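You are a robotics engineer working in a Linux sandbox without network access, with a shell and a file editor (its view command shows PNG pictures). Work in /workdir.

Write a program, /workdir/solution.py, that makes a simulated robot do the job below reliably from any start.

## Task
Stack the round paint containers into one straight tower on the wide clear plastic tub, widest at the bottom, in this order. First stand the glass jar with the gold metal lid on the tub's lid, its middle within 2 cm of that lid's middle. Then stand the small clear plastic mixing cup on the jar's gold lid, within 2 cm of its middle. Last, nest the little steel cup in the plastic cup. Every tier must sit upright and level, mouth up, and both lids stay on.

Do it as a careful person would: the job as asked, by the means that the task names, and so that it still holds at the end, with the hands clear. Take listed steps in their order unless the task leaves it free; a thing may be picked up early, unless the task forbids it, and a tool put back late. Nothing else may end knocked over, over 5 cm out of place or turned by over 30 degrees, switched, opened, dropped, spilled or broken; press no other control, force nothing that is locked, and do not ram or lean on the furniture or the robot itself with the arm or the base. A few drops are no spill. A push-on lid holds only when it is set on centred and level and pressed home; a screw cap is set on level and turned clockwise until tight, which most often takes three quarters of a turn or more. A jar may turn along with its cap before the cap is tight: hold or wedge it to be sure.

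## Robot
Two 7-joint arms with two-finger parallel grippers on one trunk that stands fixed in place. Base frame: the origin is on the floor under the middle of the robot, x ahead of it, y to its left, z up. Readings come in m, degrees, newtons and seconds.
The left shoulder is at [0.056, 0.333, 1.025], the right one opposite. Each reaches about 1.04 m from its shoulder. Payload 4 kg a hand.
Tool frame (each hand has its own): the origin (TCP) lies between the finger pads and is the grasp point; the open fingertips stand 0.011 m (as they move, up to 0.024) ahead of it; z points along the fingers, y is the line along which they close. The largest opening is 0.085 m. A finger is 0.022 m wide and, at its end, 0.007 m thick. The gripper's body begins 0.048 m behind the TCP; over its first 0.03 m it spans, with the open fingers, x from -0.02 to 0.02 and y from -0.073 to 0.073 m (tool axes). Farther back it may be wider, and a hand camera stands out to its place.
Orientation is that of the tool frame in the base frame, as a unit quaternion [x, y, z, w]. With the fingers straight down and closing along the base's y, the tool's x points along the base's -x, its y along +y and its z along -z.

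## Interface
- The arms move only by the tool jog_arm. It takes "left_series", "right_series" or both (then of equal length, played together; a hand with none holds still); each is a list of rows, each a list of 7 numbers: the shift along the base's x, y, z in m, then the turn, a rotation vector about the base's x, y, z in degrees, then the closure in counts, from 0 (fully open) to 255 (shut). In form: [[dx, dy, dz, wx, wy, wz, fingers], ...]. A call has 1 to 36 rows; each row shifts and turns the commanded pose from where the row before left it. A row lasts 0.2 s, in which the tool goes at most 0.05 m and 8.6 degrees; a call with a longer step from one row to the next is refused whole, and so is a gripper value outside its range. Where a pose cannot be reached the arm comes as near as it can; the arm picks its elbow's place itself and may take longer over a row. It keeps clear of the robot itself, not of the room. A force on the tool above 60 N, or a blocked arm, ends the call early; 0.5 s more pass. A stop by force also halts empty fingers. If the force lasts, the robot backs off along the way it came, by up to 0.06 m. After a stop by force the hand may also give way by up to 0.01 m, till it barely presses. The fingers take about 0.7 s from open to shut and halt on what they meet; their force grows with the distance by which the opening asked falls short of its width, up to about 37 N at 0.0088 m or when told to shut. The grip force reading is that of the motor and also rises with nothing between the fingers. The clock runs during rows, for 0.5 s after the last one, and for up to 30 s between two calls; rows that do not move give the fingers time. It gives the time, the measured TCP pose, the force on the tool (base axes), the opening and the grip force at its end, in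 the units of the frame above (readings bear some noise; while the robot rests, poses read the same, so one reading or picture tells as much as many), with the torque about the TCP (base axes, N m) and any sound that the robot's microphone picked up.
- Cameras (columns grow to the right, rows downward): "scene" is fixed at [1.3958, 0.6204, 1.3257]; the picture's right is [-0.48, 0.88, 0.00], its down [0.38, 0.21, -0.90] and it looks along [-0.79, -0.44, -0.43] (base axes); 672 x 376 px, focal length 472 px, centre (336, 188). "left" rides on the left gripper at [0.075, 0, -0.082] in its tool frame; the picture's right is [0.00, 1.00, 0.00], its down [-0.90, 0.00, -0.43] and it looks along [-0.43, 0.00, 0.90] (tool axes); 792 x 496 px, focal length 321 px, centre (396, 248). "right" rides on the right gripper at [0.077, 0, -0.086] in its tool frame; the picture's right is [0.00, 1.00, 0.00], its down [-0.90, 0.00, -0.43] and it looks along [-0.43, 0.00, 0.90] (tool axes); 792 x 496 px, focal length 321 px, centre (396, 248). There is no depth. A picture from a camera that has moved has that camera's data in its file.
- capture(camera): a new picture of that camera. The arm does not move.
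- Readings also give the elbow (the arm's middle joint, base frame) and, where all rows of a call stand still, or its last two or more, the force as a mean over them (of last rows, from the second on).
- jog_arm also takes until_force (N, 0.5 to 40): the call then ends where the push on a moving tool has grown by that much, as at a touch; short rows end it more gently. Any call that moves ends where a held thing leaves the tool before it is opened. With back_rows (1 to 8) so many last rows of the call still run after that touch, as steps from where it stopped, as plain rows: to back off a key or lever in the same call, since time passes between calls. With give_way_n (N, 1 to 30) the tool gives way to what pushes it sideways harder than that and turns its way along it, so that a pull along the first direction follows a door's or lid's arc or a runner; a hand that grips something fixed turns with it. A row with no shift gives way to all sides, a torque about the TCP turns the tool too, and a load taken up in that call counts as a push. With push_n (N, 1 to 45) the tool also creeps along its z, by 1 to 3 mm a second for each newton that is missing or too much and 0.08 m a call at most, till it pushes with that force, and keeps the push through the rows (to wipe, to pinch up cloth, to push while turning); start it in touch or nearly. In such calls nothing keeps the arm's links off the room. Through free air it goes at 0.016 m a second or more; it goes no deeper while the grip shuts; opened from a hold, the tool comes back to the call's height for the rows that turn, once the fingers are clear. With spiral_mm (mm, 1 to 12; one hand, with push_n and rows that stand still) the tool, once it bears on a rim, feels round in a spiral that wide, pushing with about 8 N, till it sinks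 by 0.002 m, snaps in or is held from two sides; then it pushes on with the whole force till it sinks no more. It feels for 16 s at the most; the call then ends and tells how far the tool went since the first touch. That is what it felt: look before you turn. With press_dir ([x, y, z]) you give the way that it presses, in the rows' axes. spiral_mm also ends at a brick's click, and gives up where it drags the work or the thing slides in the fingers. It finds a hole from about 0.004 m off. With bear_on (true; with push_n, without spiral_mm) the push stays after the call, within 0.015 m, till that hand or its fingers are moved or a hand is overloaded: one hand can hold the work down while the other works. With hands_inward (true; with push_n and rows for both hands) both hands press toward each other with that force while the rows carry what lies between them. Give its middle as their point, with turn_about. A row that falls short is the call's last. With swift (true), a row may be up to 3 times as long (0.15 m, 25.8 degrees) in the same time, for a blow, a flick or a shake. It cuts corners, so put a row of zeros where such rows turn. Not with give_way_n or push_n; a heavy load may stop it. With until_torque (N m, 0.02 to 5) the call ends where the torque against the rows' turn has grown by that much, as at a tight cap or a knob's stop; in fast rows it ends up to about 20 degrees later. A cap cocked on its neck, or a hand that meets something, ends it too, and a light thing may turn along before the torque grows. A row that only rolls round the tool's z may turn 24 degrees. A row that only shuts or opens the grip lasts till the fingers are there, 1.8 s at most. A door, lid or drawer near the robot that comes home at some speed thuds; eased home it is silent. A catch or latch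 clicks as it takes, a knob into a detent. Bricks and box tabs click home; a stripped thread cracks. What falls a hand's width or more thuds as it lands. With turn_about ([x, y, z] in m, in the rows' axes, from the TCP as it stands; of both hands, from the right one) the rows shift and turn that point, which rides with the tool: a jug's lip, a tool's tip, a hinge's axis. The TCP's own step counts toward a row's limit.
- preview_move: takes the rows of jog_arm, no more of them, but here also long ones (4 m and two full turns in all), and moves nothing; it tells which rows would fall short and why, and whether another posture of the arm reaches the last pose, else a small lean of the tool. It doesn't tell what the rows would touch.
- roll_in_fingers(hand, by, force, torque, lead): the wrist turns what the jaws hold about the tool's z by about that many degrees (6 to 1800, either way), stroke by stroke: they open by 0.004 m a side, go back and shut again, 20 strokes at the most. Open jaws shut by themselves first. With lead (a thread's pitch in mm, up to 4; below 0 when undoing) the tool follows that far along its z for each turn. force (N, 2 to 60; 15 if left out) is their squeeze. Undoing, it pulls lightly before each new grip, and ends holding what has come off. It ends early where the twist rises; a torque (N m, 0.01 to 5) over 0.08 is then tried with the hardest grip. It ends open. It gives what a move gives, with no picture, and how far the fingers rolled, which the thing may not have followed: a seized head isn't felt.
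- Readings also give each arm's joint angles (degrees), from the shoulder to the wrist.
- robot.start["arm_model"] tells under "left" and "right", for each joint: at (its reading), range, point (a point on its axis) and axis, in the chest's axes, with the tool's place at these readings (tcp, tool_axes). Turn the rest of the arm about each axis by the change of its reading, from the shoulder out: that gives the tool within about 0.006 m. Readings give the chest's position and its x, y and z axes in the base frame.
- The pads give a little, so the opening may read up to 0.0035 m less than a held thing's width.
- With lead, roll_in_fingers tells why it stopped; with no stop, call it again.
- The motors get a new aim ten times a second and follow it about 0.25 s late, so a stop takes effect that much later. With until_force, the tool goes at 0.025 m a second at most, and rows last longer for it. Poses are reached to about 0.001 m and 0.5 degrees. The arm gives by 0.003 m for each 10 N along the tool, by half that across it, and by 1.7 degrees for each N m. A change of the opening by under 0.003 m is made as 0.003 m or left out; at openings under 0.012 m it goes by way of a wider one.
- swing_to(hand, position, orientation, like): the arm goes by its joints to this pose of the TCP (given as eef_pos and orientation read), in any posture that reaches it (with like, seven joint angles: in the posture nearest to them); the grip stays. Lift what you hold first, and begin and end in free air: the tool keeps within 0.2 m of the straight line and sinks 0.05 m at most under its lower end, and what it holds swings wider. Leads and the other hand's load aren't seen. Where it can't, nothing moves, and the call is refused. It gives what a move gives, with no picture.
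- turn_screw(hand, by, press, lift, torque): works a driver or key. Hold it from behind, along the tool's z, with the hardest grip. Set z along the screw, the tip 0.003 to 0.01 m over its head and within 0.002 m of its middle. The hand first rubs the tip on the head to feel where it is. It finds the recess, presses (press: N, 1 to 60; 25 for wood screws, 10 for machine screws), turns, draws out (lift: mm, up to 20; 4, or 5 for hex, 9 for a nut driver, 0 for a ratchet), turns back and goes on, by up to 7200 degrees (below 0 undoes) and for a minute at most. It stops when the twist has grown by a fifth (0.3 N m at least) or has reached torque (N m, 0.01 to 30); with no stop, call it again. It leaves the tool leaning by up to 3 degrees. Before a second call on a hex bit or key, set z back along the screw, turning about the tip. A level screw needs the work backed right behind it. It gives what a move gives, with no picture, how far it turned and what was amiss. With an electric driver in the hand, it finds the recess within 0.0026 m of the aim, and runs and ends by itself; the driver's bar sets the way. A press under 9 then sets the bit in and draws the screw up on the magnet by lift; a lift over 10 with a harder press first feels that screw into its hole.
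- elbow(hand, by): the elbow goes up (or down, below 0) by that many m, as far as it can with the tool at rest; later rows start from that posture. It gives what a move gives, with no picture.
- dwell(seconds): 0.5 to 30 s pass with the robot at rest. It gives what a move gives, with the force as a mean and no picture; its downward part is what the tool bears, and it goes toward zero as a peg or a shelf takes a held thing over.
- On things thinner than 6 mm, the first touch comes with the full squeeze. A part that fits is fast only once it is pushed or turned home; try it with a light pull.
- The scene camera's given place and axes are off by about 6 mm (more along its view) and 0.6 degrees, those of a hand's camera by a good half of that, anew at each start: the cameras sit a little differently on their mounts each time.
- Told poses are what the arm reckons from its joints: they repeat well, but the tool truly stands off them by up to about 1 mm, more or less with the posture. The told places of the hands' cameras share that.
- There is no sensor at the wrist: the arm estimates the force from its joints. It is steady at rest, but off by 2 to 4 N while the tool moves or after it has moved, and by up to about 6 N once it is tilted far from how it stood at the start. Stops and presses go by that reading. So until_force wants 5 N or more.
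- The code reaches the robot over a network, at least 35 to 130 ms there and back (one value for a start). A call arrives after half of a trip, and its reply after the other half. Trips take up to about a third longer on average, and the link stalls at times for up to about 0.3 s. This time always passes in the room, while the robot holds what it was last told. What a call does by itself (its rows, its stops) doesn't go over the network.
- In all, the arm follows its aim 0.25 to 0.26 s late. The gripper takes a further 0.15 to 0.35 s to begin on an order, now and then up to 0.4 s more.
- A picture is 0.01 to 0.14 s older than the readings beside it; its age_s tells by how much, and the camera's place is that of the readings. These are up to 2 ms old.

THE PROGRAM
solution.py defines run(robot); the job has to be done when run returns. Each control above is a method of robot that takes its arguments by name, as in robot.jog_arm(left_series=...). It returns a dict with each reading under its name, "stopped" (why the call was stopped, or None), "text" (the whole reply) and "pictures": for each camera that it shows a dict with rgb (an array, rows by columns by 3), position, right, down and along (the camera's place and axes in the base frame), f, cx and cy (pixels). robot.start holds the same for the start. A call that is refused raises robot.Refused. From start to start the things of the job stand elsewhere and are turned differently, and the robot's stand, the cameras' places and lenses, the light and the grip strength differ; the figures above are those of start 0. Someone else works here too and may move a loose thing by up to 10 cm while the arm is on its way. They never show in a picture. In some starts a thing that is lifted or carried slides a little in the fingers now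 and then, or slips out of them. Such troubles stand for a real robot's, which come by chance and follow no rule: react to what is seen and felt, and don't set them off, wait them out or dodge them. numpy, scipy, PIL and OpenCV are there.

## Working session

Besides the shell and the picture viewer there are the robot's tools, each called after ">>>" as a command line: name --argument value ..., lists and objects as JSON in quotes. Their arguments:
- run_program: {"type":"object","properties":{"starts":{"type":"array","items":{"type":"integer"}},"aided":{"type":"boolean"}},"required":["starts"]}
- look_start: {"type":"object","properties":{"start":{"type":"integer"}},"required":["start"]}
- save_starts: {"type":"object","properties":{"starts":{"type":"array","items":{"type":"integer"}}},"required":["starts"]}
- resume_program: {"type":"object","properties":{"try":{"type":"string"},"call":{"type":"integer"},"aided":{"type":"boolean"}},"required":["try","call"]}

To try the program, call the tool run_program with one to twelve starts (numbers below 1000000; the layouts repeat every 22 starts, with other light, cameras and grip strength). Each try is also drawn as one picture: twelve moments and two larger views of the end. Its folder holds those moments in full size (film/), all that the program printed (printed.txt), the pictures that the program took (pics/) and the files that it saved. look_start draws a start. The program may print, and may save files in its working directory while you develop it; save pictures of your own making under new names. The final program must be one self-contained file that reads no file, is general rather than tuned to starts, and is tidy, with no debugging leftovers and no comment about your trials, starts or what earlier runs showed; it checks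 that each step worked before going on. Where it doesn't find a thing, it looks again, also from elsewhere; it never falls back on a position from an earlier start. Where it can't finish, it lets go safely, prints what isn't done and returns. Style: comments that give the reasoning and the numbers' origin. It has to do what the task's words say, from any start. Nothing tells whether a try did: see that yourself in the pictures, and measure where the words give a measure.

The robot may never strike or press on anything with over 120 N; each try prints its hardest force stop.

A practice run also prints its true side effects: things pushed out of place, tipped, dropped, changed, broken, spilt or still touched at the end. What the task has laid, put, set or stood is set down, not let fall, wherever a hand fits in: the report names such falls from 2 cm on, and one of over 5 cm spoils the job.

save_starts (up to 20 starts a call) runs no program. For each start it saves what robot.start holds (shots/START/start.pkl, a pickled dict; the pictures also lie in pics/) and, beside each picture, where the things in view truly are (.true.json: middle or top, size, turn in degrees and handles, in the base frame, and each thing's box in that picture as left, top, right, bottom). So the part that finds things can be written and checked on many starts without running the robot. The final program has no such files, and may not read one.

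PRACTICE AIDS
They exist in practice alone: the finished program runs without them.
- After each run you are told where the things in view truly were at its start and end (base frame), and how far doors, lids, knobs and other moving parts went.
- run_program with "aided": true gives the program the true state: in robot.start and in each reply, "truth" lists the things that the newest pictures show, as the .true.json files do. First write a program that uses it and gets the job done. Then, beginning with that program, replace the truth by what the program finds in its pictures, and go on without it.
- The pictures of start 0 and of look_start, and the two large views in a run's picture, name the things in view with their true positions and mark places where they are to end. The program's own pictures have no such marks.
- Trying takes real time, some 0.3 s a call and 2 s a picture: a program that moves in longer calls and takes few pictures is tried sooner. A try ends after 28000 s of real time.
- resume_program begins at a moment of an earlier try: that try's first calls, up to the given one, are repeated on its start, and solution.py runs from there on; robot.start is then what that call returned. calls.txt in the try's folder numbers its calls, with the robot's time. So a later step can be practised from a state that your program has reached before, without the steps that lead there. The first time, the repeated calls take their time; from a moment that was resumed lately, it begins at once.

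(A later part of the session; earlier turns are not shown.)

View /tmp/m0.png

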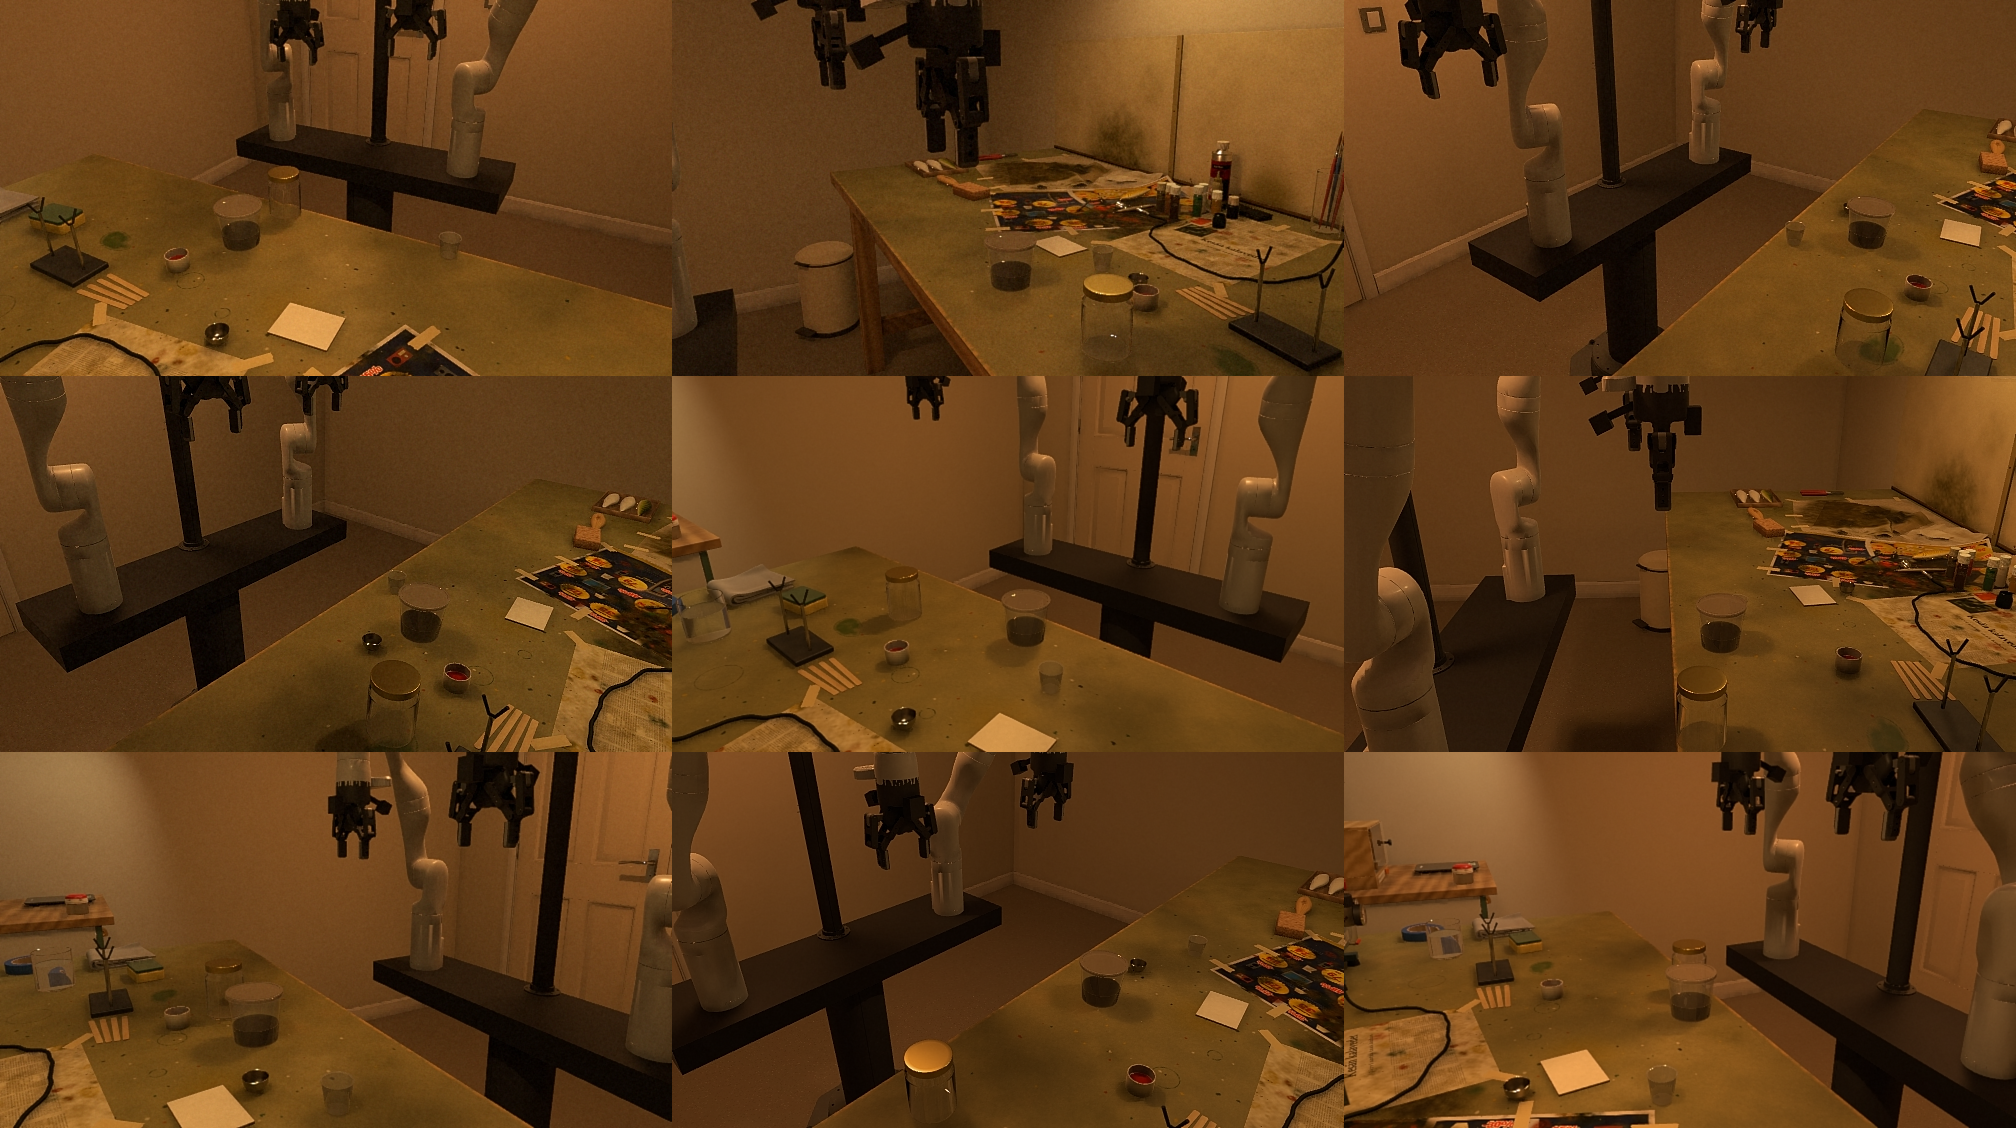

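View /tmp/m1.png

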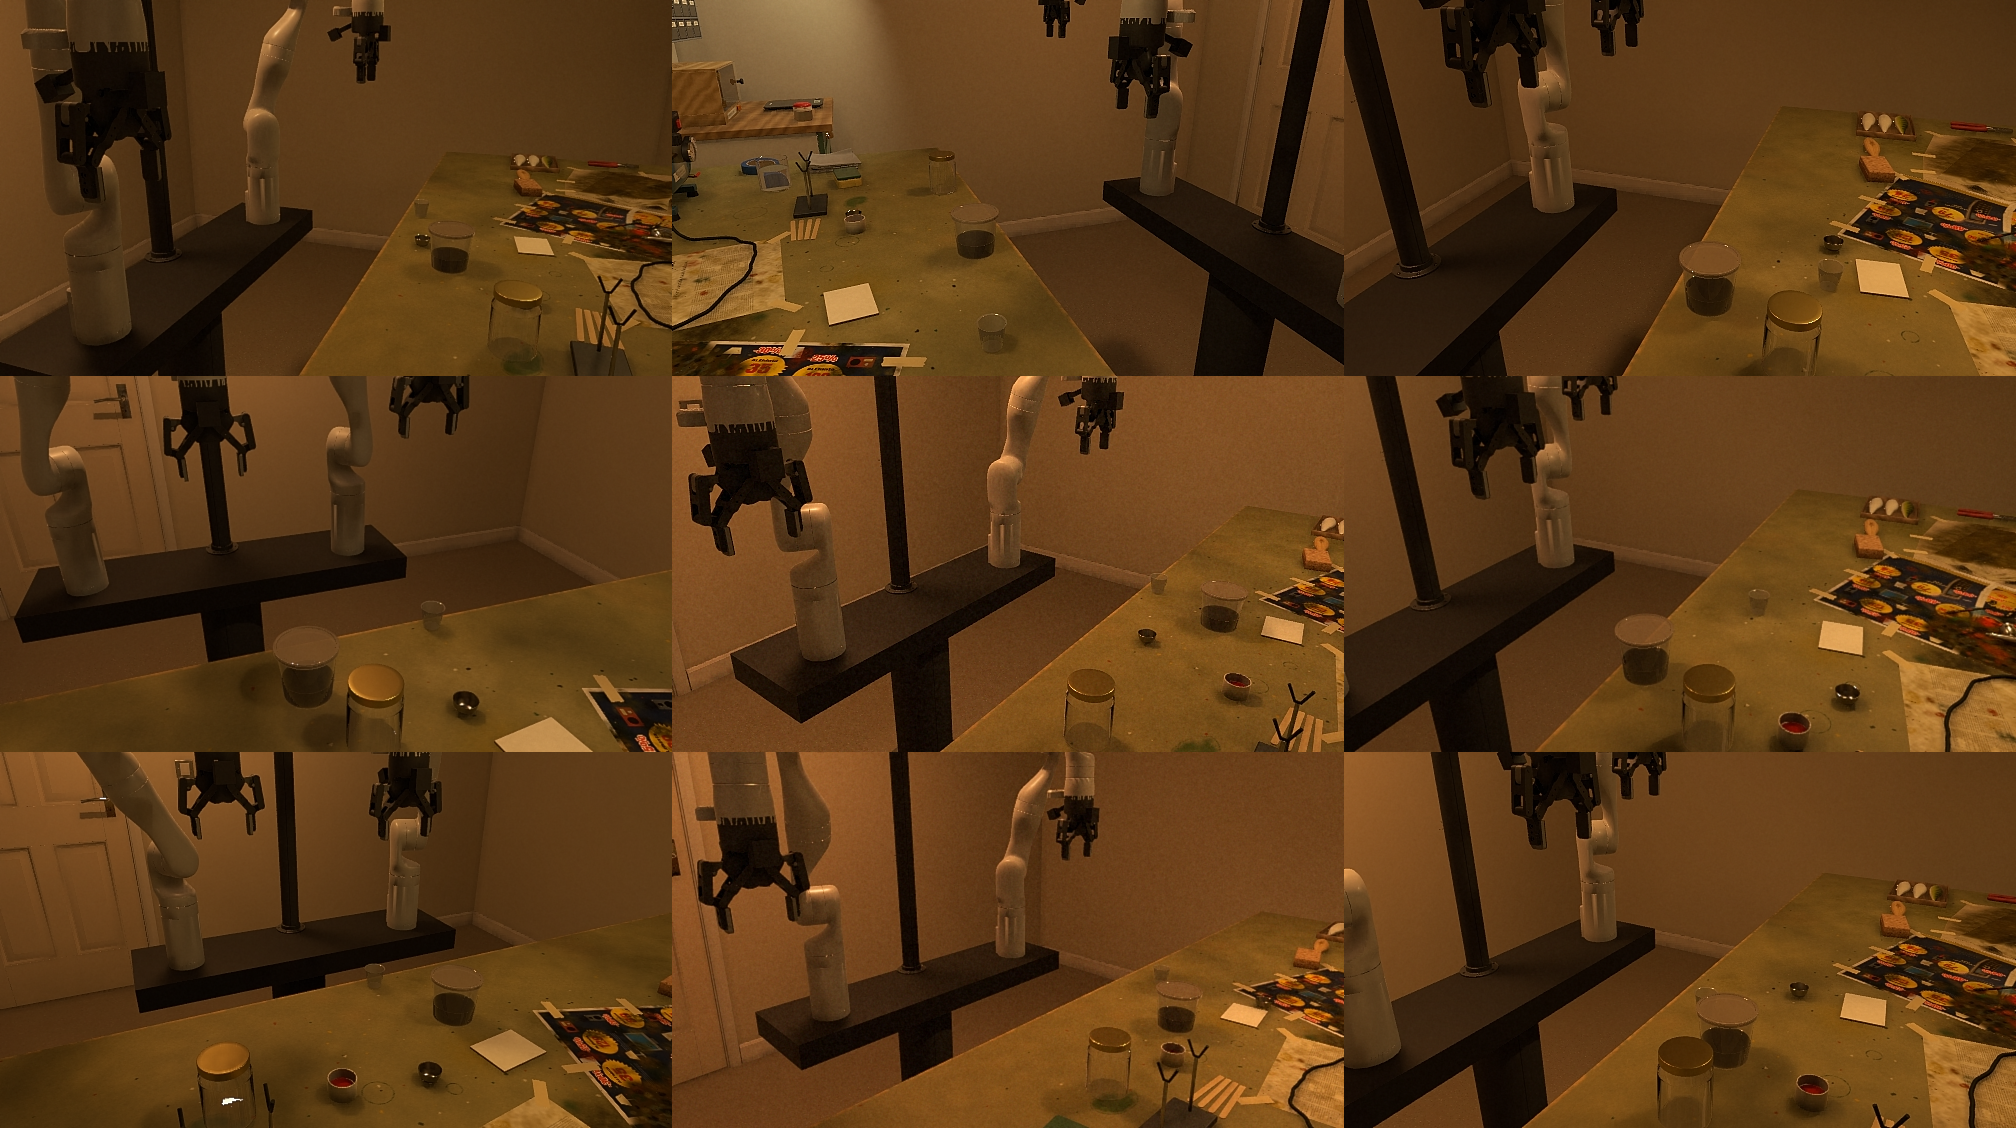

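```bash
cd /workdir; cat > /tmp/crop.py <<'E'
import json,pickle,glob
from PIL import Image
import numpy as np
names=["waste paint jar","rinsing tub's lid","plastic mixing cup","small steel mixing cup"]
W=Image.new('RGB',(240*8,240*4))
for k,i in enumerate([0,1,3,4,6,8,11,14]):
    T={t['name']:t for t in json.load(open(f'shots/{i}/pics/000_scene.true.json'))['things']}
    im=Image.open(f'shots/{i}/pics/000_scene.png')
    for r,n in enumerate(names):
        if n not in T: continue
        b=T[n]['box']; cx,cy=(b[0]+b[2])/2,(b[1]+b[3])/2+(15 if r==1 else 0)
        h=45 if r<2 else 22
        c=im.crop((cx-h,cy-h,cx+h,cy+h)).resize((240,240),Image.BICUBIC)
        c=Image.fromarray(np.clip(np.array(c)*np.array([1.5,1.9,3.0]),0,255).astype('uint8'))
        W.paste(c,(k*240,r*240))
W.save('/tmp/c.png')
E
python3 /tmp/crop.py
```

```text
(no output)
```

View /tmp/c.png

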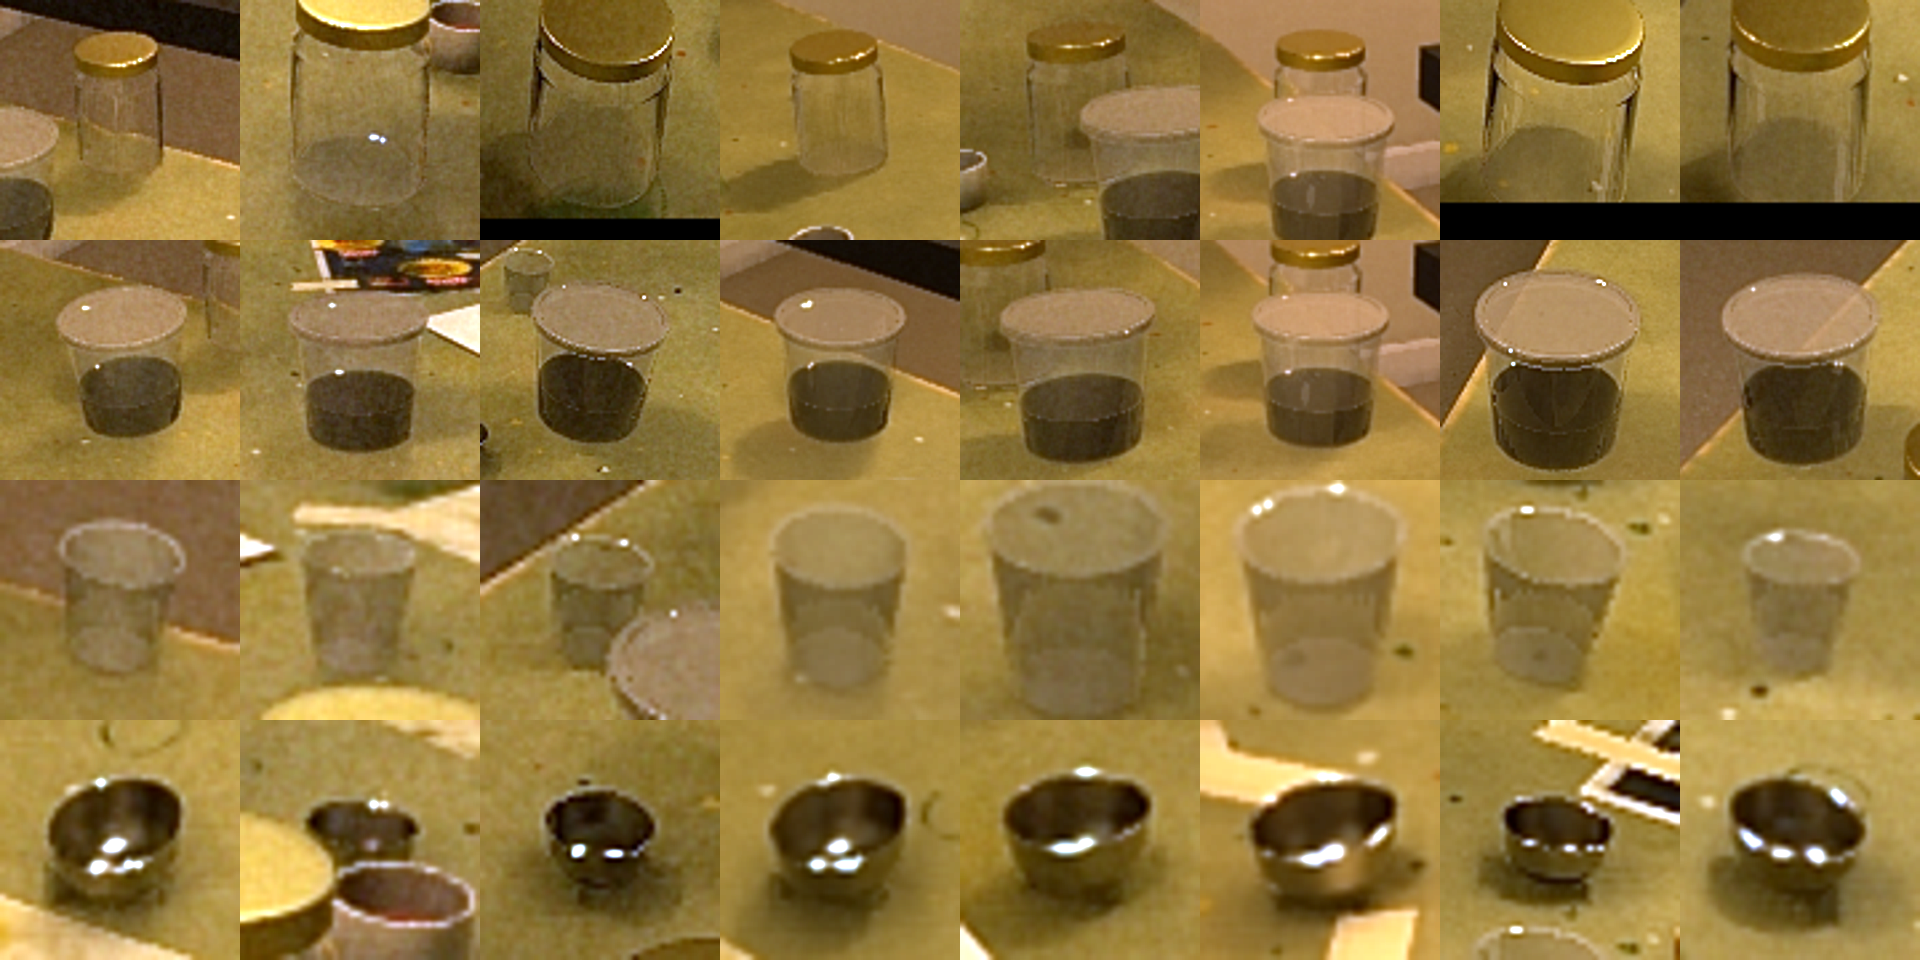

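```bash
cd /workdir; mkdir -p dev; cat > solution.py <<'E'
import numpy as np, time
from scipy.spatial.transform import Rotation as Rot
SH={'left':np.array([0.056,0.333,1.025]),'right':np.array([0.056,-0.333,1.025])}
def frame(yaw,tilt):
    y,t=np.radians(yaw),np.radians(tilt)
    o=np.array([np.cos(y),np.sin(y),0]);u=np.array([0,0,1.])
    z=np.sin(t)*o-np.cos(t)*u; x=np.cos(t)*o+np.sin(t)*u
    return Rot.from_matrix(np.c_[x,np.cross(z,x),z])
def show(r,tag):
    print('---',tag,list(r['pictures']),r['stopped']);print(r['text'])
def run(robot):
    r=robot.start
    print(r.keys())
    def rows(h,p,R,g=0,n=None):
        p0=np.array(r[h+'_eef_pos']);R0=Rot.from_quat(r[h+'_orientation'])
        d=np.array(p)-p0;w=np.degrees((R*R0.inv()).as_rotvec())
        n=n or int(max(np.linalg.norm(d)/0.045,np.linalg.norm(w)/8))+1
        return [[*(d/n),*(w/n),g]]*n
    # roll by 180
    for k in range(1):
        r=robot.jog_arm(left_series=[[0,0,0,0,0,18,0]]*10,right_series=[[0,0,0,0,0,-18,0]]*10);show(r,'roll')
    r=robot.jog_arm(left_series=rows('left',[0.5,0.25,1.12],frame(0,35),n=14),right_series=rows('right',[0.5,-0.25,1.12],frame(0,35),n=14));show(r,'survey')
    for c in ['left','right','scene']:
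        r=robot.capture(camera=c);show(r,c)
    r=robot.jog_arm(left_series=rows('left',[0.72,0.2,1.12],frame(0,35),n=8),right_series=rows('right',[0.72,-0.2,1.12],frame(0,35),n=8));show(r,'survey')
    for c in ['left','right','scene']:
        r=robot.capture(camera=c)
    print(r.get('truth'))
    q=robot.preview_move(left_series=[[0.3,0,-0.2,0,0,0,0]]);print(q)
E
```

```text
(no output)
```

>>> run_program --starts '[0]' --aided true

```text
start 0: the program crashed; ended at 7 s after 5 calls; force stops 0; side effects: none; picture: runs/003_start0/film.png
truly, at the start (base frame, m): waste paint jar middle [0.616, 0.068, 0.85], turned -111.0 degrees; rinsing tub's lid middle [0.764, 0.06, 0.887], turned -65.0 degrees; plastic mixing cup middle [0.606, 0.447, 0.821], turned 132.0 degrees; waste jar's lid middle [0.616, 0.068, 0.897], turned -111.0 degrees; small steel mixing cup middle [1.001, 0.207, 0.81], turned 122.0 degrees
truly, at the end (base frame, m): waste paint jar middle [0.616, 0.068, 0.85], turned -111.0 degrees; rinsing tub's lid middle [0.764, 0.06, 0.887], turned -65.0 degrees; plastic mixing cup middle [0.606, 0.447, 0.821], turned 132.0 degrees; waste jar's lid middle [0.616, 0.068, 0.897], turned -111.0 degrees; small steel mixing cup middle [1.001, 0.207, 0.81], turned 122.0 degrees; rinsing tub middle [0.764, 0.06, 0.843], turned -65.0 degrees
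 [] None
clock: 3.5
left_eef_pos: [0.3798, 0.2592, 1.1387]
left_orientation: [1.0, 0.003, -0.002, -0.001]
left_ft_force: [0.4, 0.4, 0.1]
left_ft_torque: [-0.22, 0.02, -0.02]
left_opening: 0.0851
left_grip_force: 0.0
left_joint angles: [-10.5, 2.9, -24.1, 86.8, 1.2, 90.8, -13.9]
left_elbow: [0.0769, 0.3391, 1.4451]
right_eef_pos: [0.373, -0.0448, 1.0975]
right_orientation: [1.0, 0.0, 0.002, -0.001]
right_ft_force: [0.6, -1.4, 1.5]
right_ft_torque: [0.25, -0.07, -0.02]
right_opening: 0.0851
right_grip_force: 0.0
right_joint angles: [91.1, 29.4, 82.2, 81.1, -29.2, 93.7, -12.4]
right_elbow: [0.0671, -0.1181, 1.388]
left joints allow a turn about the tool's z of: [190.0, -160.0]
right joints allow a turn about the tool's z of: [180.0, -210.0]
chest position: [-0.0003, 0.0001, 1.0249]
chest axes: [[1.0, 0.0, 0.0], [0.0, 1.0, 0.0], [0.0, 0.0, 1.0]]
--- survey [] None
clock: 7.0
left_eef_pos: [0.5003, 0.2503, 1.1203]
left_orientation: [0.953, -0.001, 0.303, 0.0]
left_ft_force: [-2.2, -0.9, 0.1]
left_ft_torque: [-0.06, -0.17, 0.14]
left_opening: 0.0851
left_grip_force: 0.1
left_joint angles: [-10.6, -4.2, -24.9, 106.9, 9.8, 43.1, -19.7]
left_elbow: [0.026, 0.3301, 1.444]
right_eef_pos: [0.501, -0.2512, 1.1197]
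right_orientation: [0.955, 0.002, 0.296, -0.001]
right_ft_force: [1.3, -0.6, 1.9]
right_ft_torque: [0.0, 0.13, 0.03]
right_opening: 0.0851
right_grip_force: 0.1
right_joint angles: [118.5, 15.3, 122.2, 108.2, -18.6, 46.2, 9.7]
right_elbow: [0.018, -0.2211, 1.429]
left joints allow a turn about the tool's z of: [200.0, -160.0]
right joints allow a turn about the tool's z of: [230.0, -180.0]
chest position: [-0.0003, 0.0001, 1.0249]
chest axes: [[1.0, 0.0, 0.0], [0.0, 1.0, 0.0], [0.0, 0.0, 1.0]]
--- left ['left'] None
taken
--- right ['right'] None
taken
--- scene ['scene'] None
taken
Traceback (most recent call last):
  File "solution.py", line 25, in run
    r=robot.jog_arm(left_series=rows('left',[0.72,0.2,1.12],frame(0,35),n=8),right_series=rows('right',[0.72,-0.2,1.12],frame(0,35),n=8));show(r,'survey')
                                ~~~~^^^^^^^^^^^^^^^^^^^^^^^^^^^^^^^^^^^^^^^^
  File "solution.py", line 15, in rows
    p0=np.array(r[h+'_eef_pos']);R0=Rot.from_quat(r[h+'_orientation'])
                ~^^^^^^^^^^^^^^
KeyError: 'left_eef_pos'
```

```bash
cd /workdir; ls -R runs/003_start0 | head -50; cat runs/003_start0/calls.txt; cat runs/003_start0/pics/*left*.json
```

```text
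runs/003_start0:
calls.txt
film
film.png
pics
printed.txt
solution.py

runs/003_start0/film:
00_0s.png
01_0s.png
02_7s.png
03_7s.png
04_7s.png
05_7s.png
06_7s.png
07_7s.png
08_7s.png
09_7s.png
10_7s.png
11_7s.png

runs/003_start0/pics:
000_left.json
000_left.png
000_right.json
000_right.png
000_scene.json
000_scene.png
004_left.json
004_left.png
005_right.json
005_right.png
006_scene.json
006_scene.png
1 3.5 s jog_arm
2 7.0 s jog_arm
3 7.1 s capture
4 7.2 s capture
5 7.3 s capture
{"position": [0.305, 0.2582, 1.2205], "right": [-0.0001, 1.0, -0.0008], "down": [0.9028, 0.0004, 0.43], "along": [0.43, -0.0006, -0.9028], "f": 321.1, "cx": 396.0, "cy": 248.0, "age_s": 0.046}{"position": [0.514, 0.2487, 1.2306], "right": [-0.0023, -1.0, -0.001], "down": [-0.9855, 0.0025, -0.1697], "along": [0.1697, 0.0006, -0.9855], "f": 321.1, "cx": 396.0, "cy": 248.0, "age_s": 0.03}
```

View /workdir/runs/003_start0/film.png

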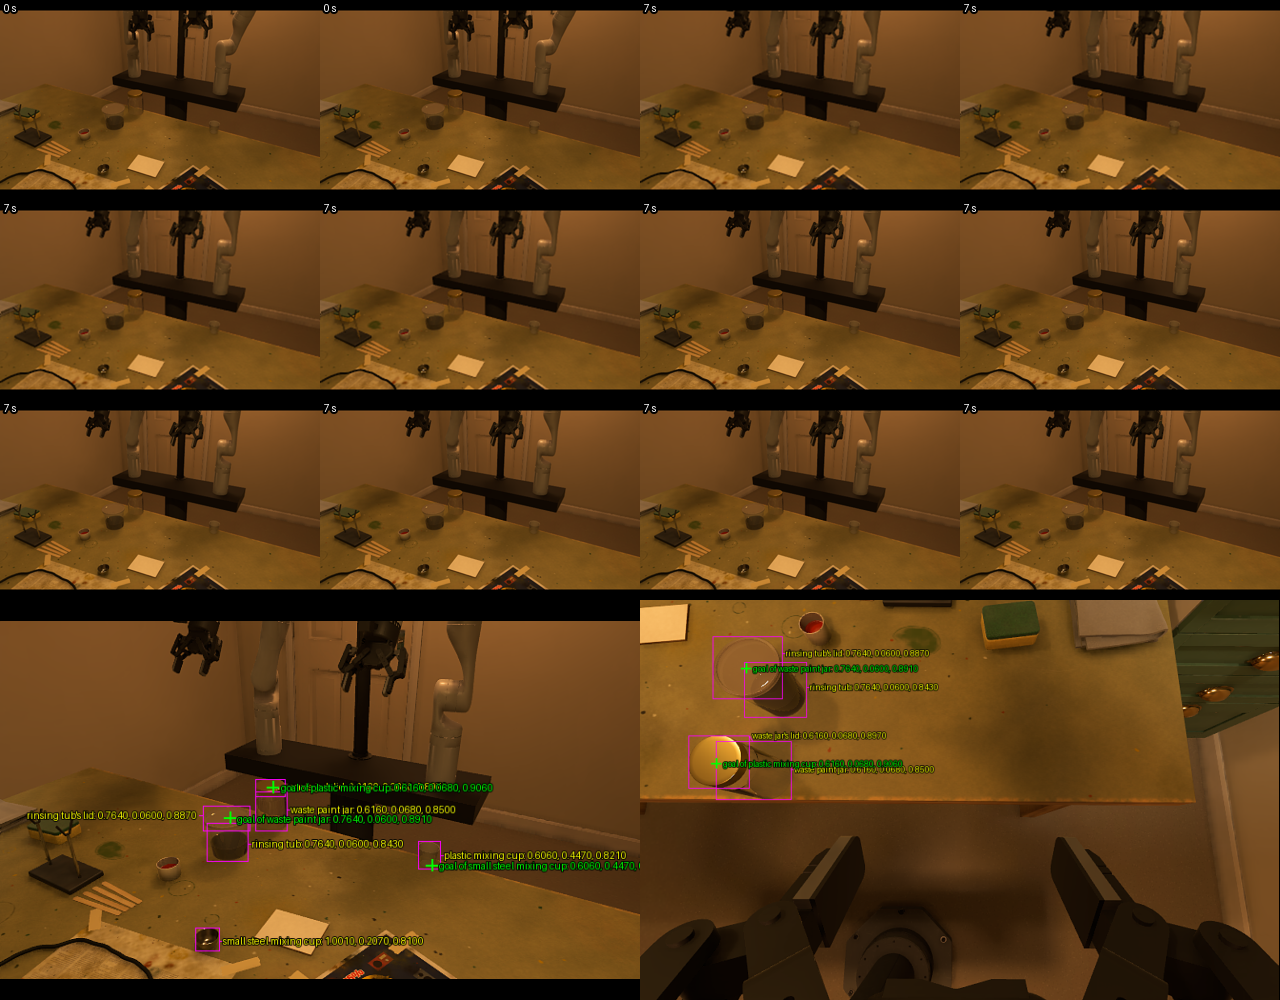

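View /workdir/runs/003_start0/pics/004_left.png

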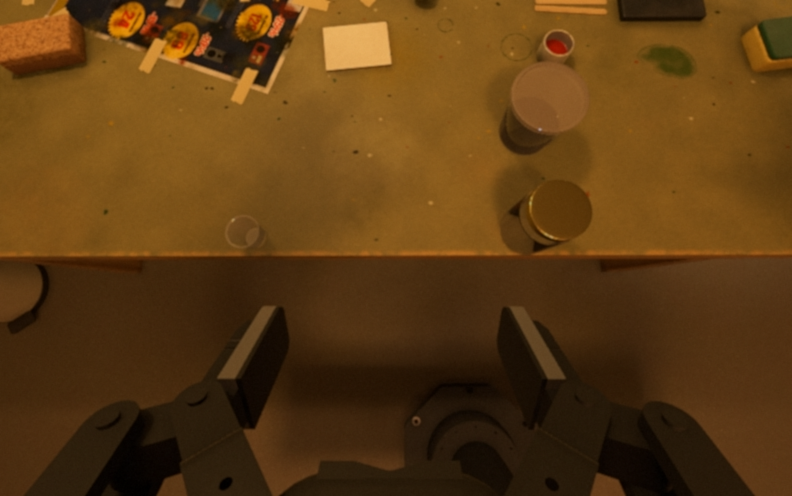

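```bash
cd /workdir; cat > /tmp/hand.py <<'E'
import pickle,numpy as np,cv2
outs=[]
for i,h in [(5,'right'),(1,'right'),(10,'left'),(12,'right')]:
    s=pickle.load(open(f'shots/{i}/start.pkl','rb'));p=s['pictures']['scene']
    t=np.array(s[h+'_eef_pos'])
    # rectify on plane through TCP (xz plane, or yz for last)
    a=np.arange(-0.14,0.14,0.0005);b=np.arange(0.26,-0.04,-0.0005)
    A,B=np.meshgrid(a,b)
    ax=np.array([-1,0,0]) if i!=12 else np.array([0,1,0])
    P=t+A[...,None]*ax+B[...,None]*np.array([0,0,1])-p['position']
    u=p['cx']+p['f']*(P@p['right'])/(P@p['along']);v=p['cy']+p['f']*(P@p['down'])/(P@p['along'])
    im=cv2.remap(p['rgb'],u.astype('f4'),v.astype('f4'),cv2.INTER_CUBIC)
    im=(255*(im/255.)**0.5).astype('uint8')
    for g in np.arange(-0.14,0.14,0.02): 
        x=int((g+0.14)/0.0005);cv2.line(im,(x,0),(x,599),(0,255,0) if abs(g)<1e-6 else (90,90,160),1)
    for g in np.arange(-0.04,0.26,0.02):
        y=int((0.26-g)/0.0005);cv2.line(im,(0,y),(559,y),(0,255,0) if abs(g)<1e-6 else (90,90,160),1)
    outs.append(im[:600,:560])
cv2.imwrite('/tmp/h.png',np.hstack(outs)[:,:,::-1])
E
python3 /tmp/hand.py
```

```text
(no output)
```

View /tmp/h.png

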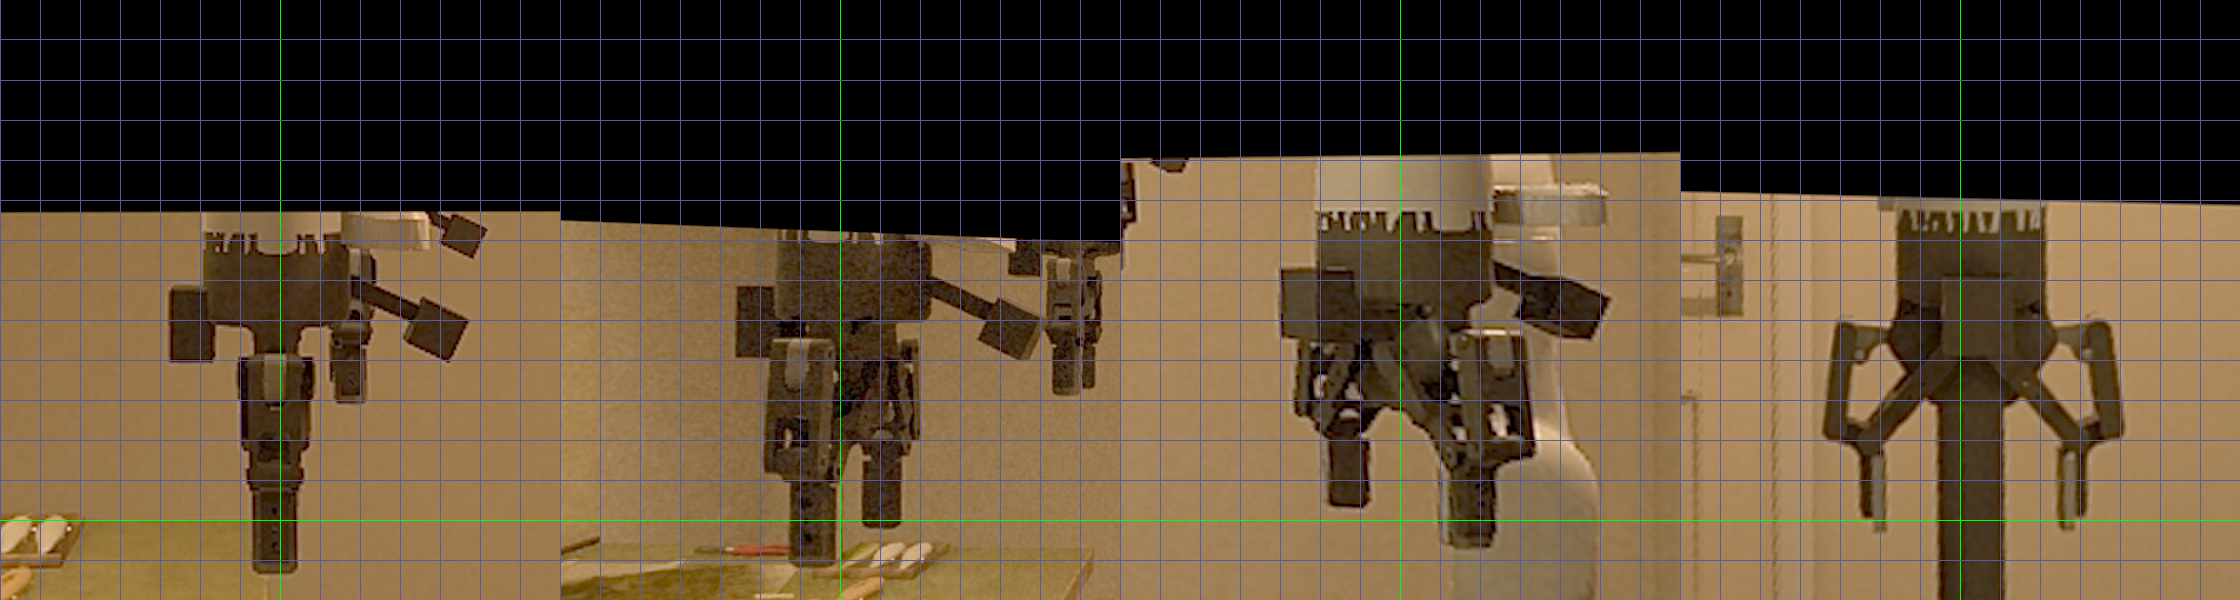

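```bash
cd /workdir; cat > solution.py <<'E'
import numpy as np, time, json
from scipy.spatial.transform import Rotation as Rot
def frame(yaw,tilt):
    y,t=np.radians(yaw),np.radians(tilt)
    o=np.array([np.cos(y),np.sin(y),0]);u=np.array([0,0,1.])
    z=np.sin(t)*o-np.cos(t)*u; x=np.cos(t)*o+np.sin(t)*u
    return Rot.from_matrix(np.c_[x,np.cross(z,x),z])
def run(robot):
    r=robot.start
    log=[]
    def step(h,p,R):
        p0=np.array(r[h+'_eef_pos']);R0=Rot.from_quat(r[h+'_orientation'])
        return np.array(p)-p0,np.degrees((R*R0.inv()).as_rotvec())
    r=robot.jog_arm(left_series=[[0,0,0,0,0,18,0]]*10,right_series=[[0,0,0,0,0,-18,0]]*10)
    for x,y,z,yaw,tilt in [(0.44,0.20,1.10,0,30),(0.56,0.30,1.08,35,35),(0.64,0.20,1.08,-35,45),(0.74,0.17,1.07,0,35)]:
        S={h:step(h,[x,s*y,z],frame(s*yaw,tilt)) for h,s in (('left',1),('right',-1))}
        n=int(max(max(np.linalg.norm(d)/0.04,np.linalg.norm(w)/7) for d,w in S.values()))+1
        r=robot.jog_arm(**{h+'_series':[[*(d/n),*(w/n),0]]*n+[[0]*7]*2 for h,(d,w) in S.items()})
        print(r['clock'],r['stopped'],r['left_eef_pos'],r['right_eef_pos'],r['left_joint angles'],r['right_joint angles'])
        for c in ['left','right']:
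            q=robot.capture(camera=c)
            log.append(dict(cam=c,pos=r[c+'_eef_pos'],quat=r[c+'_orientation'],truth=q.get('truth')))
    json.dump(log,open('log.json','w'))
E
```

```text
(no output)
```

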